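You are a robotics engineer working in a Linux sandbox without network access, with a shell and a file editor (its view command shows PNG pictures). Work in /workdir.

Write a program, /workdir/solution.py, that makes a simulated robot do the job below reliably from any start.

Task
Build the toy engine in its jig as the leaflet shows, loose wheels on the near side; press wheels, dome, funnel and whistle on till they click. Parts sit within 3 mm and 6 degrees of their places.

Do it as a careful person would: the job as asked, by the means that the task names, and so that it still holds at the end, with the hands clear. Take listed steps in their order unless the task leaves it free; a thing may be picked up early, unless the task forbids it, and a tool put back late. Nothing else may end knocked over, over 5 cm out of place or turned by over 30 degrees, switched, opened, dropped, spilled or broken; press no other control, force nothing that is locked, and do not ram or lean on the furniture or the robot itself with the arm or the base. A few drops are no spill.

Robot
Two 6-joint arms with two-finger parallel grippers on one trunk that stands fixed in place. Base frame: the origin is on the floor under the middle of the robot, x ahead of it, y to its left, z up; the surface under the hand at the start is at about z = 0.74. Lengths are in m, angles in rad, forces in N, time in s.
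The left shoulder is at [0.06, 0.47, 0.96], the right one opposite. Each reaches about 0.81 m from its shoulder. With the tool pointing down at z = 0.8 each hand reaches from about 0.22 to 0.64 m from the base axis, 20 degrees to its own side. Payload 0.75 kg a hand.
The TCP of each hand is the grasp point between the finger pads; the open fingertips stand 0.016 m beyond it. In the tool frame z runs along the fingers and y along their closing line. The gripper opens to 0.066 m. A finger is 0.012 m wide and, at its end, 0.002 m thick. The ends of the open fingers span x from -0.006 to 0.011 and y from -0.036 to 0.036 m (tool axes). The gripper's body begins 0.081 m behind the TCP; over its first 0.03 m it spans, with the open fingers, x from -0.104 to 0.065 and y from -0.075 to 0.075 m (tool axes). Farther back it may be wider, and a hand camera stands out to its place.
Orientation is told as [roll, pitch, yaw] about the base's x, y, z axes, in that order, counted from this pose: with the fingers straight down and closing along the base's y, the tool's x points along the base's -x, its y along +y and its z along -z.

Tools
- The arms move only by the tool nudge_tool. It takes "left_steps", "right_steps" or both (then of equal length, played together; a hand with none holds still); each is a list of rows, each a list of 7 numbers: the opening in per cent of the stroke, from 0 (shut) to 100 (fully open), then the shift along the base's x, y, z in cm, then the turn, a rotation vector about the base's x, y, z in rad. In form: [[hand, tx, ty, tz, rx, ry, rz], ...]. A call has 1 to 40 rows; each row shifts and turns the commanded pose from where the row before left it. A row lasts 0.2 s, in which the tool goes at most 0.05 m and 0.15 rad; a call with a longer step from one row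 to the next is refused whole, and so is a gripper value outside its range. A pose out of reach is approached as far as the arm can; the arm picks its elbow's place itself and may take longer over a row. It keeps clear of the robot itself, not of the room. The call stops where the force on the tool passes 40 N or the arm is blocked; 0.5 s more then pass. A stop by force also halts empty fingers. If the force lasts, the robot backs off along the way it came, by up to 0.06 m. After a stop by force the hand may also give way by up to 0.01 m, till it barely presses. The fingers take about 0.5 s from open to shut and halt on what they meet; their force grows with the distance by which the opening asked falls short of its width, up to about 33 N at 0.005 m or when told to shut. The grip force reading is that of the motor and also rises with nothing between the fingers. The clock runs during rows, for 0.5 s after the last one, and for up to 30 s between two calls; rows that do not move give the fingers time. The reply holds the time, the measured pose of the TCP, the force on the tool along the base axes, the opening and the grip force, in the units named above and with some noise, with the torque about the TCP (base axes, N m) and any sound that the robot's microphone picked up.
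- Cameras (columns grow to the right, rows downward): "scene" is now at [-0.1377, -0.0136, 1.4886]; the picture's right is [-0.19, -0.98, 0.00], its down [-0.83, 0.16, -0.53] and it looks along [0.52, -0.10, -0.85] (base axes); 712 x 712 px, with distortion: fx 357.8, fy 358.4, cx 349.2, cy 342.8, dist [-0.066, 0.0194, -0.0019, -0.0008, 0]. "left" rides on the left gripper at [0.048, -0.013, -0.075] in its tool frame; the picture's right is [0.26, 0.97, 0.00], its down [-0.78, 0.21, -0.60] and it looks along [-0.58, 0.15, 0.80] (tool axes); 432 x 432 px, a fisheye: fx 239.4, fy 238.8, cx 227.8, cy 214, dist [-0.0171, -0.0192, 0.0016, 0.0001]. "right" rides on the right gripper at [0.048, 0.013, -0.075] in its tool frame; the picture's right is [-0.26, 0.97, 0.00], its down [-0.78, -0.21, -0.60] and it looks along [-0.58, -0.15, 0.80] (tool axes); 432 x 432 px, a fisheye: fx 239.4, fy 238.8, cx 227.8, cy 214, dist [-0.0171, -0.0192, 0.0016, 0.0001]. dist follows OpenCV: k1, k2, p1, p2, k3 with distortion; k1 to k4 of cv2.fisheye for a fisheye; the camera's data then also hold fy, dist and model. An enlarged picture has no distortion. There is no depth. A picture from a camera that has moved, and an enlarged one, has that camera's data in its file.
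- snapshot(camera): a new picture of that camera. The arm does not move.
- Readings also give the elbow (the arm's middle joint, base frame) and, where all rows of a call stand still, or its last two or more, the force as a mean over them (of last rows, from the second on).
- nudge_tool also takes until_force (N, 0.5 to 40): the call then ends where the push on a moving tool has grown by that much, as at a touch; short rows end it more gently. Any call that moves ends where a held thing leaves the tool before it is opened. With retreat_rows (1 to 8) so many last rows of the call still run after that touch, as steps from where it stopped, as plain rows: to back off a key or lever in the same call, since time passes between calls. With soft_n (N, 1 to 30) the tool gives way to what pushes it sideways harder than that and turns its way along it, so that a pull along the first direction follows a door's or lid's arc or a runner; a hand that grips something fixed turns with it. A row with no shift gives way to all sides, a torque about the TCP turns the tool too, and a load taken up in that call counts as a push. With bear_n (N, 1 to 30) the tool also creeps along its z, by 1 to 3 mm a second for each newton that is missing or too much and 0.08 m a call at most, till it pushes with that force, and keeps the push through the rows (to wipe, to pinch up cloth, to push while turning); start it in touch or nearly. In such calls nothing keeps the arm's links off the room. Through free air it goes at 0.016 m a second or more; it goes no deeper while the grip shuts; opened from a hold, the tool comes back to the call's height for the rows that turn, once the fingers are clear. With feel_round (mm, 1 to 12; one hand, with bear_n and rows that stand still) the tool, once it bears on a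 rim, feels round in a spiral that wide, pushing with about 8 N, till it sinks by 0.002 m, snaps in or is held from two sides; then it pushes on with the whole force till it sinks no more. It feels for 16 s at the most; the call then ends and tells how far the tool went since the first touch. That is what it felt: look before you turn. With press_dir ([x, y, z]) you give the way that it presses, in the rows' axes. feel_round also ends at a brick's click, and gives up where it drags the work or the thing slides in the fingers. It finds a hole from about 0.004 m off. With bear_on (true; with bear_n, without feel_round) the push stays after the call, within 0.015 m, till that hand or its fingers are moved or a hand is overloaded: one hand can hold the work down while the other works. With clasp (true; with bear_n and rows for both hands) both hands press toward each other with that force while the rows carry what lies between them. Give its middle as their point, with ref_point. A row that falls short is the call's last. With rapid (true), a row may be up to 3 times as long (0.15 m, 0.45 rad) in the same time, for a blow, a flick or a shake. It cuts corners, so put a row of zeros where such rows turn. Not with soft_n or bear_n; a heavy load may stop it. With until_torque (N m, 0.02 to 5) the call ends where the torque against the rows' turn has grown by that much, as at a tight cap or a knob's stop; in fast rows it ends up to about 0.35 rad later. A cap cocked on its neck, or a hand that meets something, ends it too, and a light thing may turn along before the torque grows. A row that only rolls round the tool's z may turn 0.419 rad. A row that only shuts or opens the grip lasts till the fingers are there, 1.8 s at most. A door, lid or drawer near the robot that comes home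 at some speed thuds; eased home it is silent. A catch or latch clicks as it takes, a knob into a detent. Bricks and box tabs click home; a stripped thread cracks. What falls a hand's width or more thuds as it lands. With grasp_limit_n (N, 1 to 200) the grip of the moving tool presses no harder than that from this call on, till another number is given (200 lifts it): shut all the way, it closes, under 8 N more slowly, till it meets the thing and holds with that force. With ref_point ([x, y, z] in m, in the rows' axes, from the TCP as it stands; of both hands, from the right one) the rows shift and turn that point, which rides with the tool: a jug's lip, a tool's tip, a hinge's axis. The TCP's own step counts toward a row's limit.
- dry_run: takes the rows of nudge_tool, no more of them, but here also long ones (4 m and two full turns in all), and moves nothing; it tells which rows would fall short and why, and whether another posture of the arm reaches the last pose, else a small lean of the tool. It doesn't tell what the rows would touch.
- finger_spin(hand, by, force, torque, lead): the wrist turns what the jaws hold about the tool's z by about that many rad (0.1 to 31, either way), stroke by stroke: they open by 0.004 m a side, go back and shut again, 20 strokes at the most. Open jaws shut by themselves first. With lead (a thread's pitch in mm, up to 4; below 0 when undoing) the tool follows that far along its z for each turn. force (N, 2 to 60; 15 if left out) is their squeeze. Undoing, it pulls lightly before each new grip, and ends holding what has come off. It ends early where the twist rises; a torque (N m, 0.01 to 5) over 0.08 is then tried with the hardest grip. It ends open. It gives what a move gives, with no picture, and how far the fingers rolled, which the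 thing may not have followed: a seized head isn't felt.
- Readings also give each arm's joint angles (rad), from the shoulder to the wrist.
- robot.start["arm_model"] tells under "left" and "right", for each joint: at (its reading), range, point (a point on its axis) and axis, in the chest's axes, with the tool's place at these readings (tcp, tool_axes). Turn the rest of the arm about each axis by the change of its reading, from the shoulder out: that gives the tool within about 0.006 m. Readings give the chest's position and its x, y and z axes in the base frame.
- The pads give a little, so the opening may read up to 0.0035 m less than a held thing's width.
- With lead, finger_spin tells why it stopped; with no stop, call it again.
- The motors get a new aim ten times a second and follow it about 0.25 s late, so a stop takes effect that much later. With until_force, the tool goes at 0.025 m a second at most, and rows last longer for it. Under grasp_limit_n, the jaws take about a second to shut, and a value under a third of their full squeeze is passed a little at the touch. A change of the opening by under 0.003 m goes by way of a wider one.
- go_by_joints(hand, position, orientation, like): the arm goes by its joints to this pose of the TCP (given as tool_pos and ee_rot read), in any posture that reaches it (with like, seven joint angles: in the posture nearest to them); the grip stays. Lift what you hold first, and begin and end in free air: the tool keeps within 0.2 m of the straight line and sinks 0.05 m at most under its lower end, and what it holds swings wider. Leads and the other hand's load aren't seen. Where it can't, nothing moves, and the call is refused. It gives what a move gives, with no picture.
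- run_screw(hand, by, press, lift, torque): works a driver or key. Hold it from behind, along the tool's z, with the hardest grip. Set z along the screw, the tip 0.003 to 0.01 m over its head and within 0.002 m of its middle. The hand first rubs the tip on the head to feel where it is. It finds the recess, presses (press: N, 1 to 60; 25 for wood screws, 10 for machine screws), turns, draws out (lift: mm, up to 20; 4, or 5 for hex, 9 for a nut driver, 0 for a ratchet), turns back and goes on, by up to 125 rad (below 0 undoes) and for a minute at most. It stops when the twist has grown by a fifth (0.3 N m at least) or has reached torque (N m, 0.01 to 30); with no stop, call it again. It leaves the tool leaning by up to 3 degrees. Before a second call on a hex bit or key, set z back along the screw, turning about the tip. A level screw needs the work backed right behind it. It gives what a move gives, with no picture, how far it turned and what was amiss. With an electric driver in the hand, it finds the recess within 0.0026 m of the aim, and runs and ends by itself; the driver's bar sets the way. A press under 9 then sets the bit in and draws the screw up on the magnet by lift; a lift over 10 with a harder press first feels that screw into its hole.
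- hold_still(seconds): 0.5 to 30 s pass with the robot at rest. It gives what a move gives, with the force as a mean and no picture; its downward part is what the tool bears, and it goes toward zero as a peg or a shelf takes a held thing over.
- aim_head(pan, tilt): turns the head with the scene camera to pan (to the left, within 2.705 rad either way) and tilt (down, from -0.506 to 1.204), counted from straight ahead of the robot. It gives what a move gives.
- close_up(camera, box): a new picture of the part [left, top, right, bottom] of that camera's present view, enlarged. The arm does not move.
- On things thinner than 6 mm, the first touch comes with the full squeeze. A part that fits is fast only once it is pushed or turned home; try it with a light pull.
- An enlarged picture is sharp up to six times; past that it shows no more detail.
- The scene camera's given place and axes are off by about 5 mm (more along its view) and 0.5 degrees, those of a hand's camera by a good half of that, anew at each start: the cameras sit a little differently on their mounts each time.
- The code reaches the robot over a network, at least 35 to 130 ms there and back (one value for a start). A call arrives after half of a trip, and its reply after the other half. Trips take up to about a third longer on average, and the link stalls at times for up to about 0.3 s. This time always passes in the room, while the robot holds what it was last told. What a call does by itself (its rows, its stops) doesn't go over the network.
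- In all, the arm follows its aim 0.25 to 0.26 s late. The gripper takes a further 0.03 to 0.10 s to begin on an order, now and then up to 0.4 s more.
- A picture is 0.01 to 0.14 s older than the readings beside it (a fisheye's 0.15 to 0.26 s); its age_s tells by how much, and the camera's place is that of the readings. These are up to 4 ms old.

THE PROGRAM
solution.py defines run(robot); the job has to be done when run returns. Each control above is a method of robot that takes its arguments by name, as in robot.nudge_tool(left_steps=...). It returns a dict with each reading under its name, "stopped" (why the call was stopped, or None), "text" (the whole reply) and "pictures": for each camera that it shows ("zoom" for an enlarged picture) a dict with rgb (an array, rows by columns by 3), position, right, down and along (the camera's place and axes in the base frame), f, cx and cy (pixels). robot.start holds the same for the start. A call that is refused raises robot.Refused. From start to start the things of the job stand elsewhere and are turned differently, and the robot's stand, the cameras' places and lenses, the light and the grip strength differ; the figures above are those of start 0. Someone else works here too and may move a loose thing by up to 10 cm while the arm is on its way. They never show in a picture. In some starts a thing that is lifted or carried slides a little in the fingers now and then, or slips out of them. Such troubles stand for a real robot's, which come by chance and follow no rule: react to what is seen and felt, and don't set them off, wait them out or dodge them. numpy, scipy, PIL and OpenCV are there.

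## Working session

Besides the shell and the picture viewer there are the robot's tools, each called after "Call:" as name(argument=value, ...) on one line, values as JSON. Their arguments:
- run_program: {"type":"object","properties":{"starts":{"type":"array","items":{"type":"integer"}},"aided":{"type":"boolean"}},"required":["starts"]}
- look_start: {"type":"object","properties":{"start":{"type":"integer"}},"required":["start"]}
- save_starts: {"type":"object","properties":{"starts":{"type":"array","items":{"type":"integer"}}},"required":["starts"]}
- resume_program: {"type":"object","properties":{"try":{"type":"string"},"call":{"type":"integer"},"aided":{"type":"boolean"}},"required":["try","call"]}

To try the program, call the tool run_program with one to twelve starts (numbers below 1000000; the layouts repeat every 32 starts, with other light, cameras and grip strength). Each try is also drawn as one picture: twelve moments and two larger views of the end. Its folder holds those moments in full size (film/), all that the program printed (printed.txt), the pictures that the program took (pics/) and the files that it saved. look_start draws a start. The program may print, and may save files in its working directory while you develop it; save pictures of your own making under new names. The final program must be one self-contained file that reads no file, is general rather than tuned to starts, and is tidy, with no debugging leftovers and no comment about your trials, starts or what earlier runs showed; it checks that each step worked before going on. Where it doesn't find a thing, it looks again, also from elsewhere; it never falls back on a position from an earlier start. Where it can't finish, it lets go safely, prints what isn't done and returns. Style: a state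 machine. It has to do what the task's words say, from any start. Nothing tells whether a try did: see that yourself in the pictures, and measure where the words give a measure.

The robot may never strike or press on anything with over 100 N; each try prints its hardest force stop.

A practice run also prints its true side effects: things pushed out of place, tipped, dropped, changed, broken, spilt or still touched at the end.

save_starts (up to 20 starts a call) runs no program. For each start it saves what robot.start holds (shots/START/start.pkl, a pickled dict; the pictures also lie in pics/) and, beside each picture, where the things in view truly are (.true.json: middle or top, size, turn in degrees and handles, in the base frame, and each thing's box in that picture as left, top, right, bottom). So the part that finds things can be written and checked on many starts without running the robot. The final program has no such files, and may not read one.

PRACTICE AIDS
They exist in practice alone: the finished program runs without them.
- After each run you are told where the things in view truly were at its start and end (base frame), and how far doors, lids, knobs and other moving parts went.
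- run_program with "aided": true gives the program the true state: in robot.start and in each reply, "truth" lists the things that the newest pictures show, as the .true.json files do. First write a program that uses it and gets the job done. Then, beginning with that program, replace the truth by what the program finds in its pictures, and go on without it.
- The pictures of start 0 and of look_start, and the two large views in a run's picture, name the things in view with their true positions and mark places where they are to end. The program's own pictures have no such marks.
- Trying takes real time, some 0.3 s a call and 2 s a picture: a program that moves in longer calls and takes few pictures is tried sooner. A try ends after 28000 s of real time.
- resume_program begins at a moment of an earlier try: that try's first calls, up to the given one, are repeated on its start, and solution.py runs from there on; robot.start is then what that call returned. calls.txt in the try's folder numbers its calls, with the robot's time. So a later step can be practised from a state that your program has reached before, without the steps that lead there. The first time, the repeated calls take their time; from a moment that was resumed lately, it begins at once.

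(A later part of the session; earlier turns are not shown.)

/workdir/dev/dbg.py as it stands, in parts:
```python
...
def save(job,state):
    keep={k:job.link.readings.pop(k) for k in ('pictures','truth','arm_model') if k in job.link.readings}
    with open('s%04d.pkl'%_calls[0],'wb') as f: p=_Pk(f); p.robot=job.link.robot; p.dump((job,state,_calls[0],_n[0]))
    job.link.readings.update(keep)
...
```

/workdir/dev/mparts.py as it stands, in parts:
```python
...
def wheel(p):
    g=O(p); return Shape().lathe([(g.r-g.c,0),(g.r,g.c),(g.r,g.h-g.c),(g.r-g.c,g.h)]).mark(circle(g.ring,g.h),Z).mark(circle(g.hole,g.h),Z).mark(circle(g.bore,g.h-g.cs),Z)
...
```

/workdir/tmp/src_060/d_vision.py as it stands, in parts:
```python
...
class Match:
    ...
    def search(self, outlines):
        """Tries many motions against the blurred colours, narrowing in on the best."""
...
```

View /workdir/tmp/a.jpg

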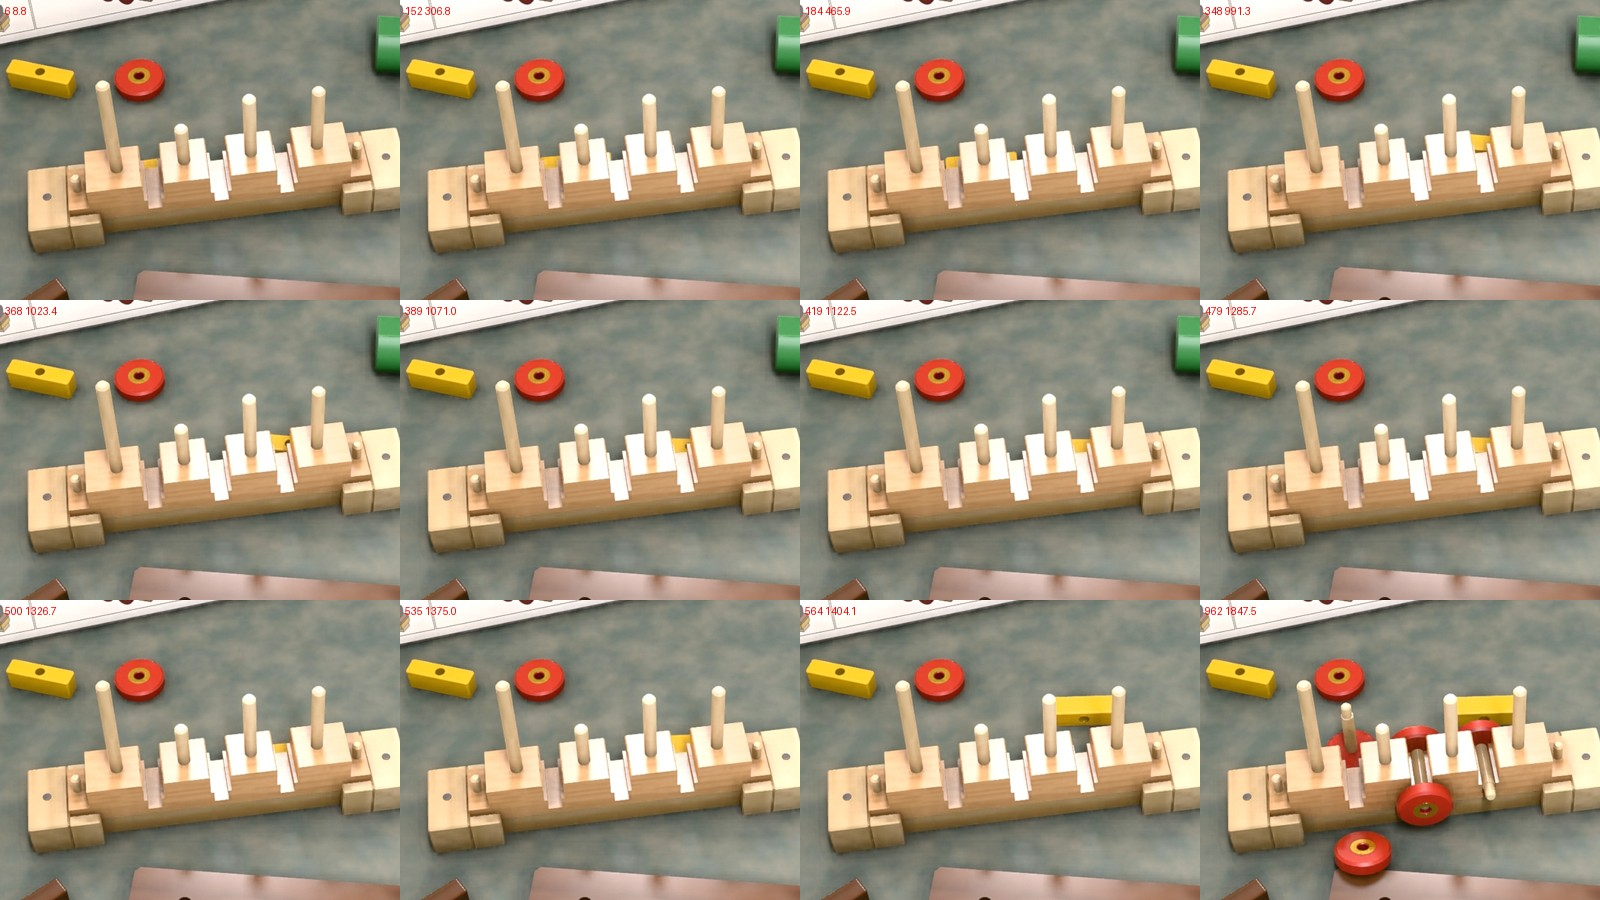

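```bash
cd /workdir; cat > tmp/th.py <<'E'
import glob,re,sys
rows=[]
for f in sorted(sum((glob.glob(f'/workdir/runs/{r}_*/o.txt') for r in sys.argv[1:]),[])):
    cur=None
    for l in open(f):
        if 'PLAN' in l and '] wheel' in l and 'FIT' in l: cur=dict(run=f.split('/')[-2][1:].replace('_start','/'),y=l.split('at ')[1].split()[0],arm=l.split(' lean')[0].split()[-1][0],b=[],tilt='',hole=[])
        elif cur is None: continue
        elif m:=re.search(r'axle v.*tilt (\S+)',l): cur['tilt']=cur['tilt'] or m[1]
        elif m:=re.search(r'bore v\d+ (\S+)/\d+ hole (\S+) .*wheel \[(.*?)\]',l):
            p=list(map(float,m[3].split())); cur['hole'].append(float(m[2]))
            cur['b'].append((p,float(m[1])))
        elif 'TROUBLE' in l or re.search('locate wheel.*True',l) and cur['b']:
            b=[x for x in cur['b'] if x[0][2]<-1.5][-1:]+[x for x in cur['b'] if x[0][2]>=-1.5]
            if b: print('BAD' if 'TROUBLE' in l else 'ok ',cur['run'],cur['y'],cur['arm'],'t'+cur['tilt'],'h%.0f'%(100*max(cur['hole'])),' '.join('%.0f:%02.0f'%(p[2],100*s) for p,s in b),l.split('mm')[-1].strip()[:16] if 'TROUBLE' in l else '')
            cur=None
E
python3 tmp/th.py 055 056 060 | sort -s -k1,1 | awk '{printf "%-78s%s", $0, (NR%2?"|":"\n")}' | sed 's/  */ /g'
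```

```text
BAD 55/16 +52 l t3.0 h87 -3:42 has missed its a |BAD 55/23 -52 r t4.3 h99 -2:22 does not show 
BAD 55/26 +52 r t3.7 h92 -2:53 has missed its a |BAD 56/28 +52 l t5.8 h87 -2:10 -1:10 does not show 
BAD 56/38 +0 l t2.5 h72 -2:68 has missed its a |BAD 60/31 +0 l t3.8 h87 -2:48 has missed its a 
BAD 60/31 +52 l t8.1 h83 -3:65 2:30 5:36 6:33 8:32 does not show in |BAD 60/8 +52 l t8.6 h83 -2:58 2:31 4:40 6:39 8:39 does not show in 
BAD 60/8 +52 r t1.9 h29 -3:19 1:21 4:08 7:06 9:08 does not show in |BAD 60/8 +52 r t3.9 h29 -3:35 4:10 6:10 8:06 does not show in 
ok 55/16 +0 r t3.3 h95 -2:53 1:29 3:25 5:21 7:48 |ok 55/16 +52 l t3.1 h86 -2:45 2:29 5:25 8:20 
ok 55/16 -52 r t3.4 h89 -3:69 2:21 5:32 7:50 9:66 |ok 55/17 +0 r t2.6 h82 -3:46 2:27 5:28 9:66 
ok 55/17 +52 r t2.9 h86 -2:54 -1:44 1:21 4:36 6:21 7:45 |ok 55/17 -52 r t3.0 h74 -2:71 3:18 5:23 8:40 
ok 55/18 +0 l t2.6 h82 -2:77 3:19 5:19 7:40 9:63 |ok 55/18 +52 l t4.3 h79 -2:64 2:21 4:25 8:44 
ok 55/18 -52 l t3.2 h77 -3:49 3:19 4:26 6:55 9:70 |ok 55/19 +0 l t3.4 h86 -3:55 2:25 4:26 6:23 9:66 
ok 55/19 +52 l t3.2 h87 -2:64 3:27 5:30 9:57 |ok 55/19 -52 r t4.6 h95 -3:73 3:27 5:34 6:37 8:56 
ok 55/20 +0 l t1.1 h86 -3:49 3:26 5:24 8:54 |ok 55/20 +52 l t6.6 h85 -3:71 -1:32 -1:47 2:18 4:22 7:41 
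ok 55/20 -52 l t4.2 h90 -2:50 2:28 5:24 6:22 9:68 |ok 55/21 +0 l t5.8 h90 -3:63 -1:68 3:30 5:29 7:38 9:75 
ok 55/21 +52 r t6.7 h77 -2:53 1:26 4:26 6:30 8:44 |ok 55/21 -52 r t5.8 h84 -3:66 3:32 5:37 7:42 
ok 55/22 +0 l t5.0 h76 -3:75 -1:65 3:25 5:25 6:38 9:69 |ok 55/22 +52 r t4.0 h73 -3:53 2:22 5:33 7:21 8:24 
ok 55/22 -52 r t4.3 h88 -2:79 2:29 4:28 7:47 9:66 |ok 55/23 +0 r t2.3 h99 -3:76 3:28 5:29 7:48 9:76 
ok 55/23 +52 l t4.0 h77 -2:65 2:32 4:19 6:20 9:69 |ok 55/23 -52 r t2.5 h98 -2:76 2:30 5:34 7:44 9:73 
ok 55/24 +0 l t3.9 h93 -3:70 2:34 2:31 6:32 9:80 |ok 55/24 +52 l t4.0 h86 -3:74 2:39 4:24 7:33 9:70 
ok 55/24 -52 r t2.4 h96 -3:66 3:24 7:44 7:43 |ok 55/25 +0 l t2.1 h87 -2:63 0:33 8:40 
ok 55/25 +52 l t2.9 h89 -3:64 3:20 5:20 8:46 |ok 55/25 -52 l t2.1 h87 -2:53 2:20 4:20 6:29 9:57 
ok 55/26 +0 l t1.8 h92 -3:64 2:30 5:25 7:29 8:60 |ok 55/26 +52 r t1.3 h95 -3:60 1:35 5:20 7:23 9:66 
ok 55/26 -52 r t2.8 h89 -3:63 3:23 5:26 8:43 |ok 55/27 +0 l t2.4 h89 -2:53 3:37 4:32 6:31 7:50 
ok 55/27 +52 l t4.1 h87 -2:58 3:24 4:21 6:28 8:60 |ok 55/27 -52 r t2.6 h81 -3:42 3:27 6:33 8:49 
ok 56/28 +0 r t4.4 h82 -3:35 3:34 5:27 8:50 |ok 56/28 +52 r t2.3 h92 -2:37 2:25 4:20 6:15 8:35 
ok 56/28 -52 r t2.8 h82 -2:64 2:26 5:25 7:34 |ok 56/29 +0 l t2.3 h92 -3:74 8:46 
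ok 56/29 +52 r t2.8 h91 -2:51 3:21 5:21 7:36 9:73 |ok 56/29 -52 r t2.3 h91 -2:72 -1:58 2:25 4:22 6:25 8:59 
ok 56/30 +0 r t2.6 h83 -2:64 3:18 6:25 8:65 |ok 56/30 +52 l t5.6 h84 -2:56 2:31 5:21 7:35 
ok 56/30 -52 r t2.2 h96 -3:70 2:26 4:34 6:39 9:69 |ok 56/31 +0 l t2.6 h90 -2:77 2:23 5:32 7:51 
ok 56/31 +52 l t5.3 h84 -2:57 -2:50 -2:51 2:28 5:18 8:62 |ok 56/31 -52 r t4.9 h82 -3:60 2:24 5:32 7:54 
ok 56/33 +0 l t3.4 h87 -2:59 1:27 4:19 6:28 9:68 |ok 56/33 +52 l t4.7 h79 -2:47 2:35 4:26 6:28 9:65 
ok 56/35 +0 l t1.3 h85 -3:36 2:25 4:16 6:19 9:55 |ok 56/35 +52 l t4.5 h81 -2:45 3:18 5:15 6:31 10:71 
ok 56/35 -52 r t5.4 h85 -3:44 3:17 5:23 8:47 |ok 56/37 +0 l t2.7 h99 -3:63 -1:46 2:30 4:26 6:41 9:77 
ok 56/37 +52 l t3.5 h96 -3:80 2:26 5:26 8:48 |ok 56/37 -52 l t3.9 h91 -2:45 3:26 4:29 7:34 9:71 
ok 56/38 +0 l t2.1 h79 -3:52 2:33 4:39 6:57 9:82 |ok 56/38 +52 l t4.6 h78 -2:44 -2:38 2:23 4:24 6:22 9:70 
ok 56/38 -52 l t3.7 h69 -2:71 2:29 4:34 6:38 8:70 |ok 56/41 +0 r t3.5 h85 -2:55 2:24 4:23 7:21 7:43 
ok 56/41 +52 l t5.1 h80 -3:63 2:30 4:23 7:31 10:55 |ok 56/41 -52 r t2.9 h91 -3:67 2:35 5:32 7:28 10:71 
ok 56/44 +0 l t3.2 h99 -3:52 2:35 5:30 8:63 |ok 56/44 +52 l t2.7 h88 -3:63 3:29 5:30 7:58 
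ok 56/44 -52 l t4.6 h91 -2:63 2:25 5:31 8:38 |ok 56/57 +0 l t2.9 h85 -2:66 2:29 4:26 6:37 9:65 
ok 56/57 +52 l t4.7 h88 -3:75 3:29 4:24 7:43 9:70 |ok 56/57 -52 l t4.2 h82 -2:52 -1:48 2:20 4:23 6:29 8:34 
ok 60/31 +0 l t0.6 h92 -2:80 0:25 3:18 6:31 7:65 |ok 60/31 +52 l t2.6 h92 -2:76 -1:19 1:21 4:21 7:44 8:76 
ok 60/31 -52 r t5.5 h86 -2:56 3:27 4:22 6:41 9:68 |ok 60/32 +0 r t2.0 h90 -2:42 2:23 4:23 7:49 9:66 
ok 60/32 +52 r t2.3 h93 -4:46 -1:37 2:26 4:32 7:32 |ok 60/32 -52 r t2.5 h98 -2:50 2:26 4:30 7:45 
ok 60/33 +0 r t1.9 h94 -3:69 2:27 4:33 8:44 |ok 60/33 +52 l t3.6 h75 -2:61 2:24 4:24 6:22 9:64 
ok 60/33 -52 r t2.3 h86 -2:60 -2:56 2:30 4:21 6:32 9:62 |ok 60/34 +0 l t3.5 h89 -3:47 2:26 5:21 7:30 9:46 
ok 60/34 +52 l t4.8 h82 -3:70 2:38 4:18 6:14 8:45 |ok 60/34 -52 l t3.4 h78 -2:51 2:33 5:25 7:31 
ok 60/36 +0 r t2.8 h85 -3:56 3:21 5:19 8:61 |ok 60/36 +52 l t3.4 h76 -2:28 3:17 5:14 8:46 
ok 60/36 -52 r t2.2 h97 -3:60 3:33 4:20 7:29 |ok 60/39 +0 l t2.5 h95 -2:42 -1:38 2:26 4:25 6:34 9:66 
ok 60/39 +52 l t2.9 h84 -2:60 2:31 5:20 6:25 9:68 |ok 60/39 -52 l t2.8 h93 -2:51 3:29 5:27 8:63 
ok 60/42 +0 l t3.1 h85 -3:62 2:32 4:26 6:29 9:60 |ok 60/42 +52 l t3.7 h79 -2:39 2:32 4:23 7:32 9:63 
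ok 60/42 -52 r t3.1 h88 -2:73 2:21 4:22 8:55 |ok 60/57 +0 l t3.3 h83 -3:70 2:24 4:31 6:35 9:60 
ok 60/57 +52 l t3.5 h89 -3:63 2:29 5:30 8:50 |ok 60/57 -52 l t6.3 h87 -2:77 1:38 4:26 7:25 8:42 
ok 60/59 +0 l t3.0 h71 -3:54 3:22 5:23 8:50 |ok 60/59 +52 l t1.9 h76 -2:64 3:15 5:15 7:26 
ok 60/59 -52 r t2.7 h77 -2:51 3:16 5:17 7:35 10:60 |ok 60/63 +0 l t3.3 h90 -3:42 3:29 5:43 8:80 
ok 60/63 +52 l t4.2 h87 -2:54 2:37 4:22 6:46 9:70 |ok 60/63 -52 r t2.5 h75 -2:57 -2:63 2:28 3:19 6:30 7:53 10:72 
ok 60/8 +0 l t4.4 h98 -3:65 2:31 5:42 7:59 9:81 |ok 60/8 +52 r t0.5 h85 -3:61 2:33 5:20 7:35 
ok 60/8 -52 r t6.0 h89 -3:81 3:27 6:19 7:31 |
```

```bash
cd /workdir; for r in 060_start8 060_start31 056_start28; do echo $r; grep -E "axle v|INSPECT|PLAN.*(axle|wheel) at \[" runs/$r/o.txt | cut -c1-110 | head -16 | grep -v INSPECT; done; python3 - <<'E'
from PIL import Image
o=Image.new('RGB',(1600,800))
for i,n in enumerate((284,285,288,289,239,245,249,253)):
    o.paste(Image.open(f'runs/060_start8/v{n}.jpg').resize((400,400)),(i%4*400,i//4*400))
o.save('tmp/a.jpg',quality=90)
E
```

```text
060_start8
1358 PLAN s525 [the axle at +52 mm] axle at [255. 260.] left lean 45>45 w 8.0 cost 1.0+1.2 FIT 1s
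1369   locate axle v182 0.99/44 True [-1.5  3.5  1.1  0.   0.   0. ]
1372   locate axle v183 0.99/53 True [ 0.3 -0.5  0.8  0.   0.   0. ]
1411   axle v190 0.77/101 True tip [-32.8  52.   36.2] tilt 3.7
1411 PLAN s572 [the axle at +0 mm] axle at [407. 188.] left lean 45>45 w 8.0 cost 1.0+1.2 FIT 2s
1422   locate axle v191 0.94/41 True [-0.5  0.8  0.6  0.   0.   0. ]
1425   locate axle v192 0.95/51 True [0.4 0.2 0.7 0.  0.  0. ]
1531   axle v203 0.79/112 True tip [-33.8  -0.   34.9] tilt 2.5
1531 PLAN s697 [the axle at -52 mm] axle at [546. 353.] left lean 54>39 w 8.0 cost 1.4+1.2 FIT 1s
1544   locate axle v204 0.98/33 True [2.3 2.2 1.  0.  0.  0. ]
1546   locate axle v205 0.92/56 True [0.2 0.6 1.3 0.  0.  0. ]
1596   axle v212 0.80/120 True tip [-34.4 -52.   34.8] tilt 2.6
1596 PLAN s755 [the wheel at +0 mm] wheel at [366. 280.] left lean 36>54 w 44.0 cost 0.6+2.1 FIT 0s
060_start31
 284 PLAN s155 [the axle at +52 mm] axle at [520. 406.] left lean 45>45 w 8.0 cost 1.0+1.2 FIT 2s
 296   locate axle v40 0.96/33 True [-0.7 -3.8  0.2  0.   0.   0. ]
 298   locate axle v41 0.97/49 True [ 0.2  0.  -0.2  0.   0.   0. ]
 341   axle v48 0.79/104 True tip [-33.6  53.2  34.7] tilt 2.3
 341 PLAN s205 [the axle at +0 mm] axle at [492. 254.] left lean 45>45 w 8.0 cost 1.0+1.2 FIT 2s
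 353   locate axle v49 1.00/34 True [-0.2 -1.7 -0.5  0.   0.   0. ]
 356   locate axle v50 0.97/52 True [-0.3 -0.3  0.4  0.   0.   0. ]
 431   axle v59 0.80/103 True tip [-33.5   1.3  34.6] tilt 2.2
 431 PLAN s294 [the axle at -52 mm] axle at [552.  33.] right lean 45>45 w 8.0 cost 1.1+1.2 FIT 1s
 450   locate axle v60 0.95/42 True [-1.5 -0.8  0.2  0.   0.   0. ]
 453   locate axle v61 0.94/52 True [ 0.2 -0.6  0.3  0.   0.   0. ]
 502   axle v68 0.69/108 True tip [-33.8 -52.7  34.5] tilt 1.9
 549 PLAN s384 [the wheel at +0 mm] wheel at [377. 340.] left lean 36>54 w 44.0 cost 0.6+2.0 FIT 1s
056_start28
 169 PLAN s79 [the axle at +52 mm] axle at [262. 296.] left lean 45>45 w 8.0 cost 1.0+1.2 FIT 14s
 179   locate axle v24 0.97/41 True [0.3 1.8 0.7 0.  0.  0. ]
 182   locate axle v25 0.94/51 True [ 0.3 -0.4  1.4  0.   0.   0. ]
 228   axle v32 0.81/104 True tip [-33.3  52.1  35.8] tilt 3.4
 228 PLAN s132 [the axle at +0 mm] axle at [585. -19.] right lean 45>45 w 8.0 cost 1.0+1.2 FIT 5s
 248   locate axle v33 0.94/81 True [-1.  -0.4  0.   0.   0.   0. ]
 251   locate axle v34 0.95/100 True [ 0.  -0.2 -0.2  0.   0.   0. ]
 299   axle v41 0.65/138 True tip [-33.8  -0.4  33.2] tilt 0.5
 299 PLAN s188 [the axle at -52 mm] axle at [655. 210.] left lean 54>46 w 8.0 cost 1.5+2.3 FIT 6s
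 320   locate axle v42 0.97/44 True [ 0.6 -3.2  1.2  0.   0.   0. ]
 323   locate axle v43 1.00/53 True [0.1 0.6 0.7 0.  0.  0. ]
 399   axle v52 0.44/96 False tip [-34. -52.  33.] tilt 0.0
 420   axle v54 0.96/85 True tip [-34.5  -1.   37.9] tilt 3.9
```

View /workdir/tmp/a.jpg

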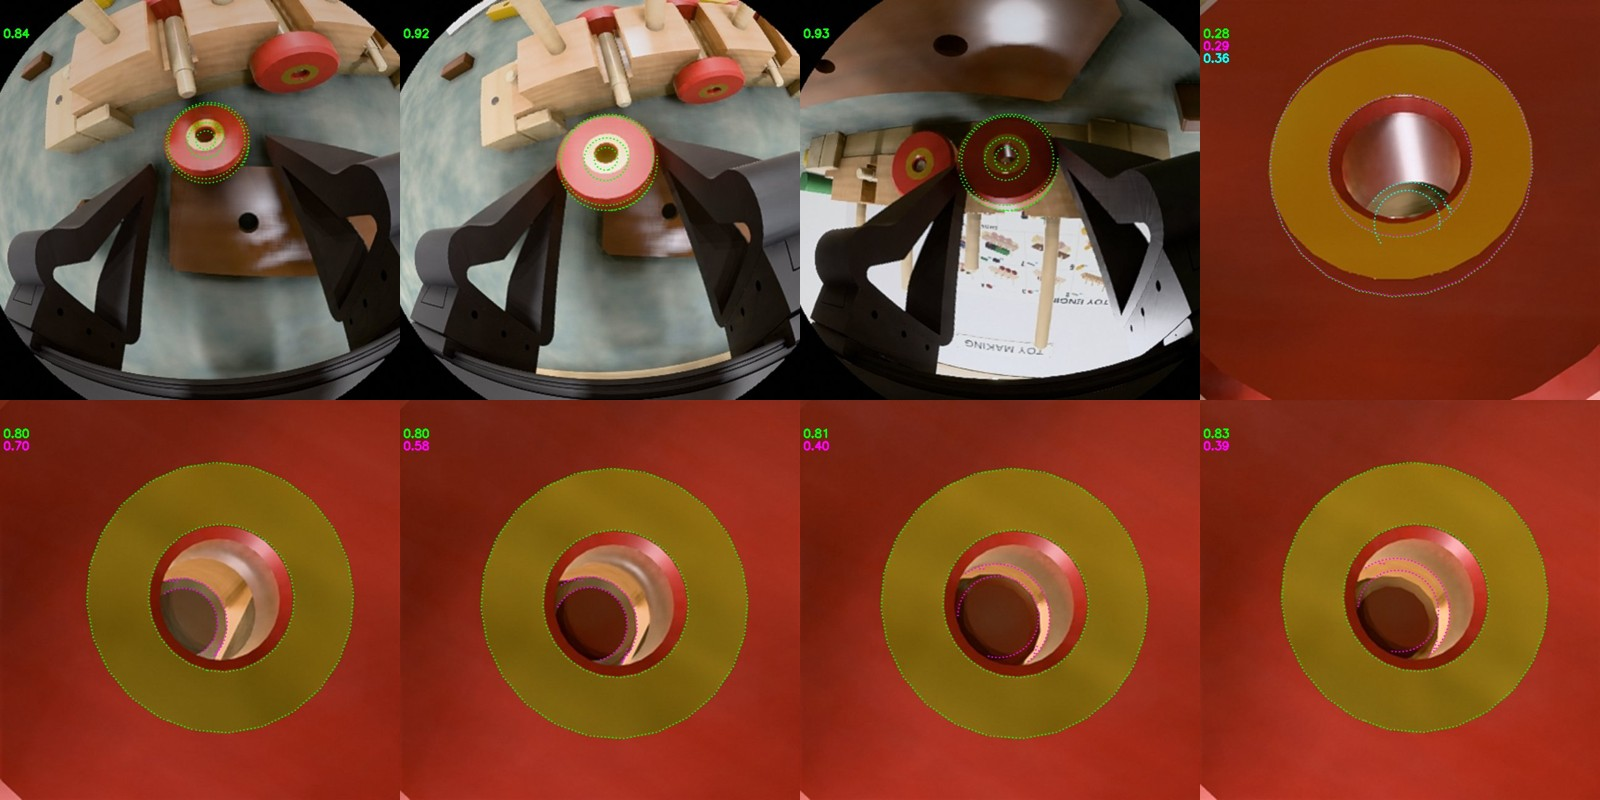

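```bash
cd /workdir; wc -l src/*.py; cat src/j_job.py
```

```text
    90 src/a_math.py
   160 src/b_shape.py
   190 src/c_parts.py
   288 src/d_vision.py
   328 src/e_arm.py
   222 src/f_world.py
   551 src/g_plan.py
   214 src/h_eyes.py
   507 src/i_hands.py
   171 src/j_job.py
  2721 total
# ----------------------------------------------------------------------------- the job

SETBACKS_A_STEP = 8


class Job:
    """The state machine: each state does one thing, checks it, and returns the next state."""

    def __init__(self, robot):
        self.link, self.world = Link(robot), World()
        calibration = Calibration(np.array([0.48, 0, TABLE + 0.04]))
        self.arms = [Arm(self.link, hand, calibration) for hand in HANDS]
        self.eyes = Eyes(self.link, self.world)
        self.hands = Hands(self.link, self.eyes, self.arms, self.world)
        self.plan, self.unsure, self.setbacks = None, False, Counter()

    def run(self, state):
        while state:
            try:
                state = state()
            except Trouble as trouble:
                print(f"Setback: {trouble}.")
                self.setbacks[self.world.next_step] += 1
                state = self.recover if self.setbacks[self.world.next_step] <= SETBACKS_A_STEP else self.give_up

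    def start(self):
        """Clears the view and finds the jig, turning the head if need be, and then the parts."""
        for arm in self.arms:
            arm.swing(arm.reach(PARKING[arm.hand]))
        for pan in (None, 0.0, 0.3, -0.3):
            if pan is not None:
                self.link.call("aim_head", pan=pan, tilt=1.0)
            if self.eyes.find_jig():
                self.eyes.survey(fallen=False)
                return self.calibrate
        self.world.jig = None
        raise Trouble("the jig is not to be seen")

    def calibrate(self):
        for arm in self.arms[::-1]:
            if arm not in self.hands.calibrated:
                self.hands.calibrate(arm)
        self.hands.sweep(fallen=False)
        return self.choose

    def choose(self):
        world, step = self.world, self.world.next_step
        if len(self.hands.calibrated) < len(self.arms):
            return self.calibrate
        if any(thing.astray for thing in world.things):
            return self.push_back
        if self.unsure:
            return self.survey
        if world.unsecured() and not any(map(world.lacks, STEPS[:6])):
            return self.press
        if step is None:
            return self.finish
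        world.level()
        self.plan = (step is STEPS[0] or step.kind is PLATE) and plan_ahead(world, self.arms) or plan_step(world, self.arms, step)
        if not self.plan:
            return self.doubt
        return self.verify if self.plan.raked else self.pick if self.plan.put else self.drag

    def doubt(self):
        """There is no plan: the parts that are needed, and those by the jig, may not lie as they seemed to."""
        world, step = self.world, self.world.next_step
        beside = in_the_way(world, [], [Body(APRON, world.jig)])
        for thing in world.loose_things():
            if (thing.kind is step.kind or thing in beside) and not self.hands.examine(thing):
                world.forget(thing)
        raise Trouble(f"there is no way to fit {step}")

    def verify(self):
        """Has a close look at a part before it is pushed about."""
        thing, before = self.plan.raked, self.plan.raked.middle
        if not self.hands.examine(thing):
            self.world.forget(thing)
            raise Trouble(f"the {thing.kind.name} is not where it was")
        return self.choose if norm(thing.middle - before) > 4 * MM else self.pick

    def pick(self):
        if not self.hands.grasp(self.plan.thing, self.plan.pick):
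            return self.choose
        self.hands.withdraw()
        return self.fit if self.plan.step else self.rake if self.plan.raked else self.set_down

    def set_down(self):
        self.hands.set_down(self.plan.put)
        return self.choose

    def drag(self):
        return self.survey if self.hands.drag(self.plan) else self.choose

    def rake(self):
        self.hands.rake(self.plan)
        return self.survey

    def fit(self):
        (self.hands.thread if self.plan.step.kind is WHEEL else self.hands.fit)(self.plan.step, self.plan.put)
        return self.inspect

    def inspect(self):
        self.hands.inspect(self.plan.thing)
        return self.choose

    def push_back(self):
        self.hands.push_flush(first(thing for thing in self.world.things if thing.astray))
        return self.choose

    def press(self):
        """Presses home a part that has not clicked or is not right down."""
        thing = self.world.unsecured()[0]
        thing.presses += 1
        if thing.kind is WHEEL:
            self.hands.push_flush(self.world.in_line(AXLE, thing.step))
            self.hands.pinch(thing)
        else:
            self.hands.push_down(thing)
        if not thing.home and thing.presses > 1:
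            raise Trouble(f"{thing.step} does not go home")
        return self.choose

    def survey(self):
        """Checks the parts on the engine that may have come off, and then those on the table."""
        world = self.world
        for thing in world.unsecured():
            if thing.kind is AXLE and world.in_line(WHEEL, thing.step):
                continue
            if not self.hands.examine(thing):
                world.things.remove(thing)
            thing.astray |= thing.kind is AXLE and abs(thing.pose[2, 2]) > 0.18
        for thing in world.loose_things():
            if thing.pushed and not self.hands.examine(thing):
                world.things.remove(thing)
            thing.pushed = False
        self.hands.park()
        self.eyes.survey(fallen=True)
        self.hands.sweep(fallen=True)
        if (step := world.next_step) and step.kind in world.missing():
            if self.hands.examine(dropped_in := Thing(step.kind, world.jig @ step.place, step)):
                world.things.append(dropped_in)
        self.unsure = False
        return self.choose

    def recover(self):
        """Backs the hand out, and puts down what it still holds."""
        if self.world.jig is None:
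            return self.start
        self.unsure = True
        self.hands.unload()
        return self.choose

    def finish(self):
        self.hands.park()
        view = self.eyes.engine_view()
        unseen = [str(thing.step) for thing in self.world.things
                  if thing.kind in (WHEEL, *CAPS) and not (self.eyes.sight_seated(view, thing) or self.hands.examine(thing))]
        self.hands.park()
        print("The engine is built." if not unseen else f"All is fitted, but the last pictures do not confirm {', '.join(unseen)}.")

    def give_up(self):
        """Lets go safely and tells what is not done."""
        for action in (self.hands.unload, self.hands.unload, self.hands.park) if self.world.jig is not None else ():
            with contextlib.suppress(Trouble):
                action()
        print("Not done:", ", ".join(str(step) for step in STEPS if self.world.lacks(step) or not self.world.part_of(step).home))


def run(robot):
    job = Job(robot)
    job.run(job.start)
```

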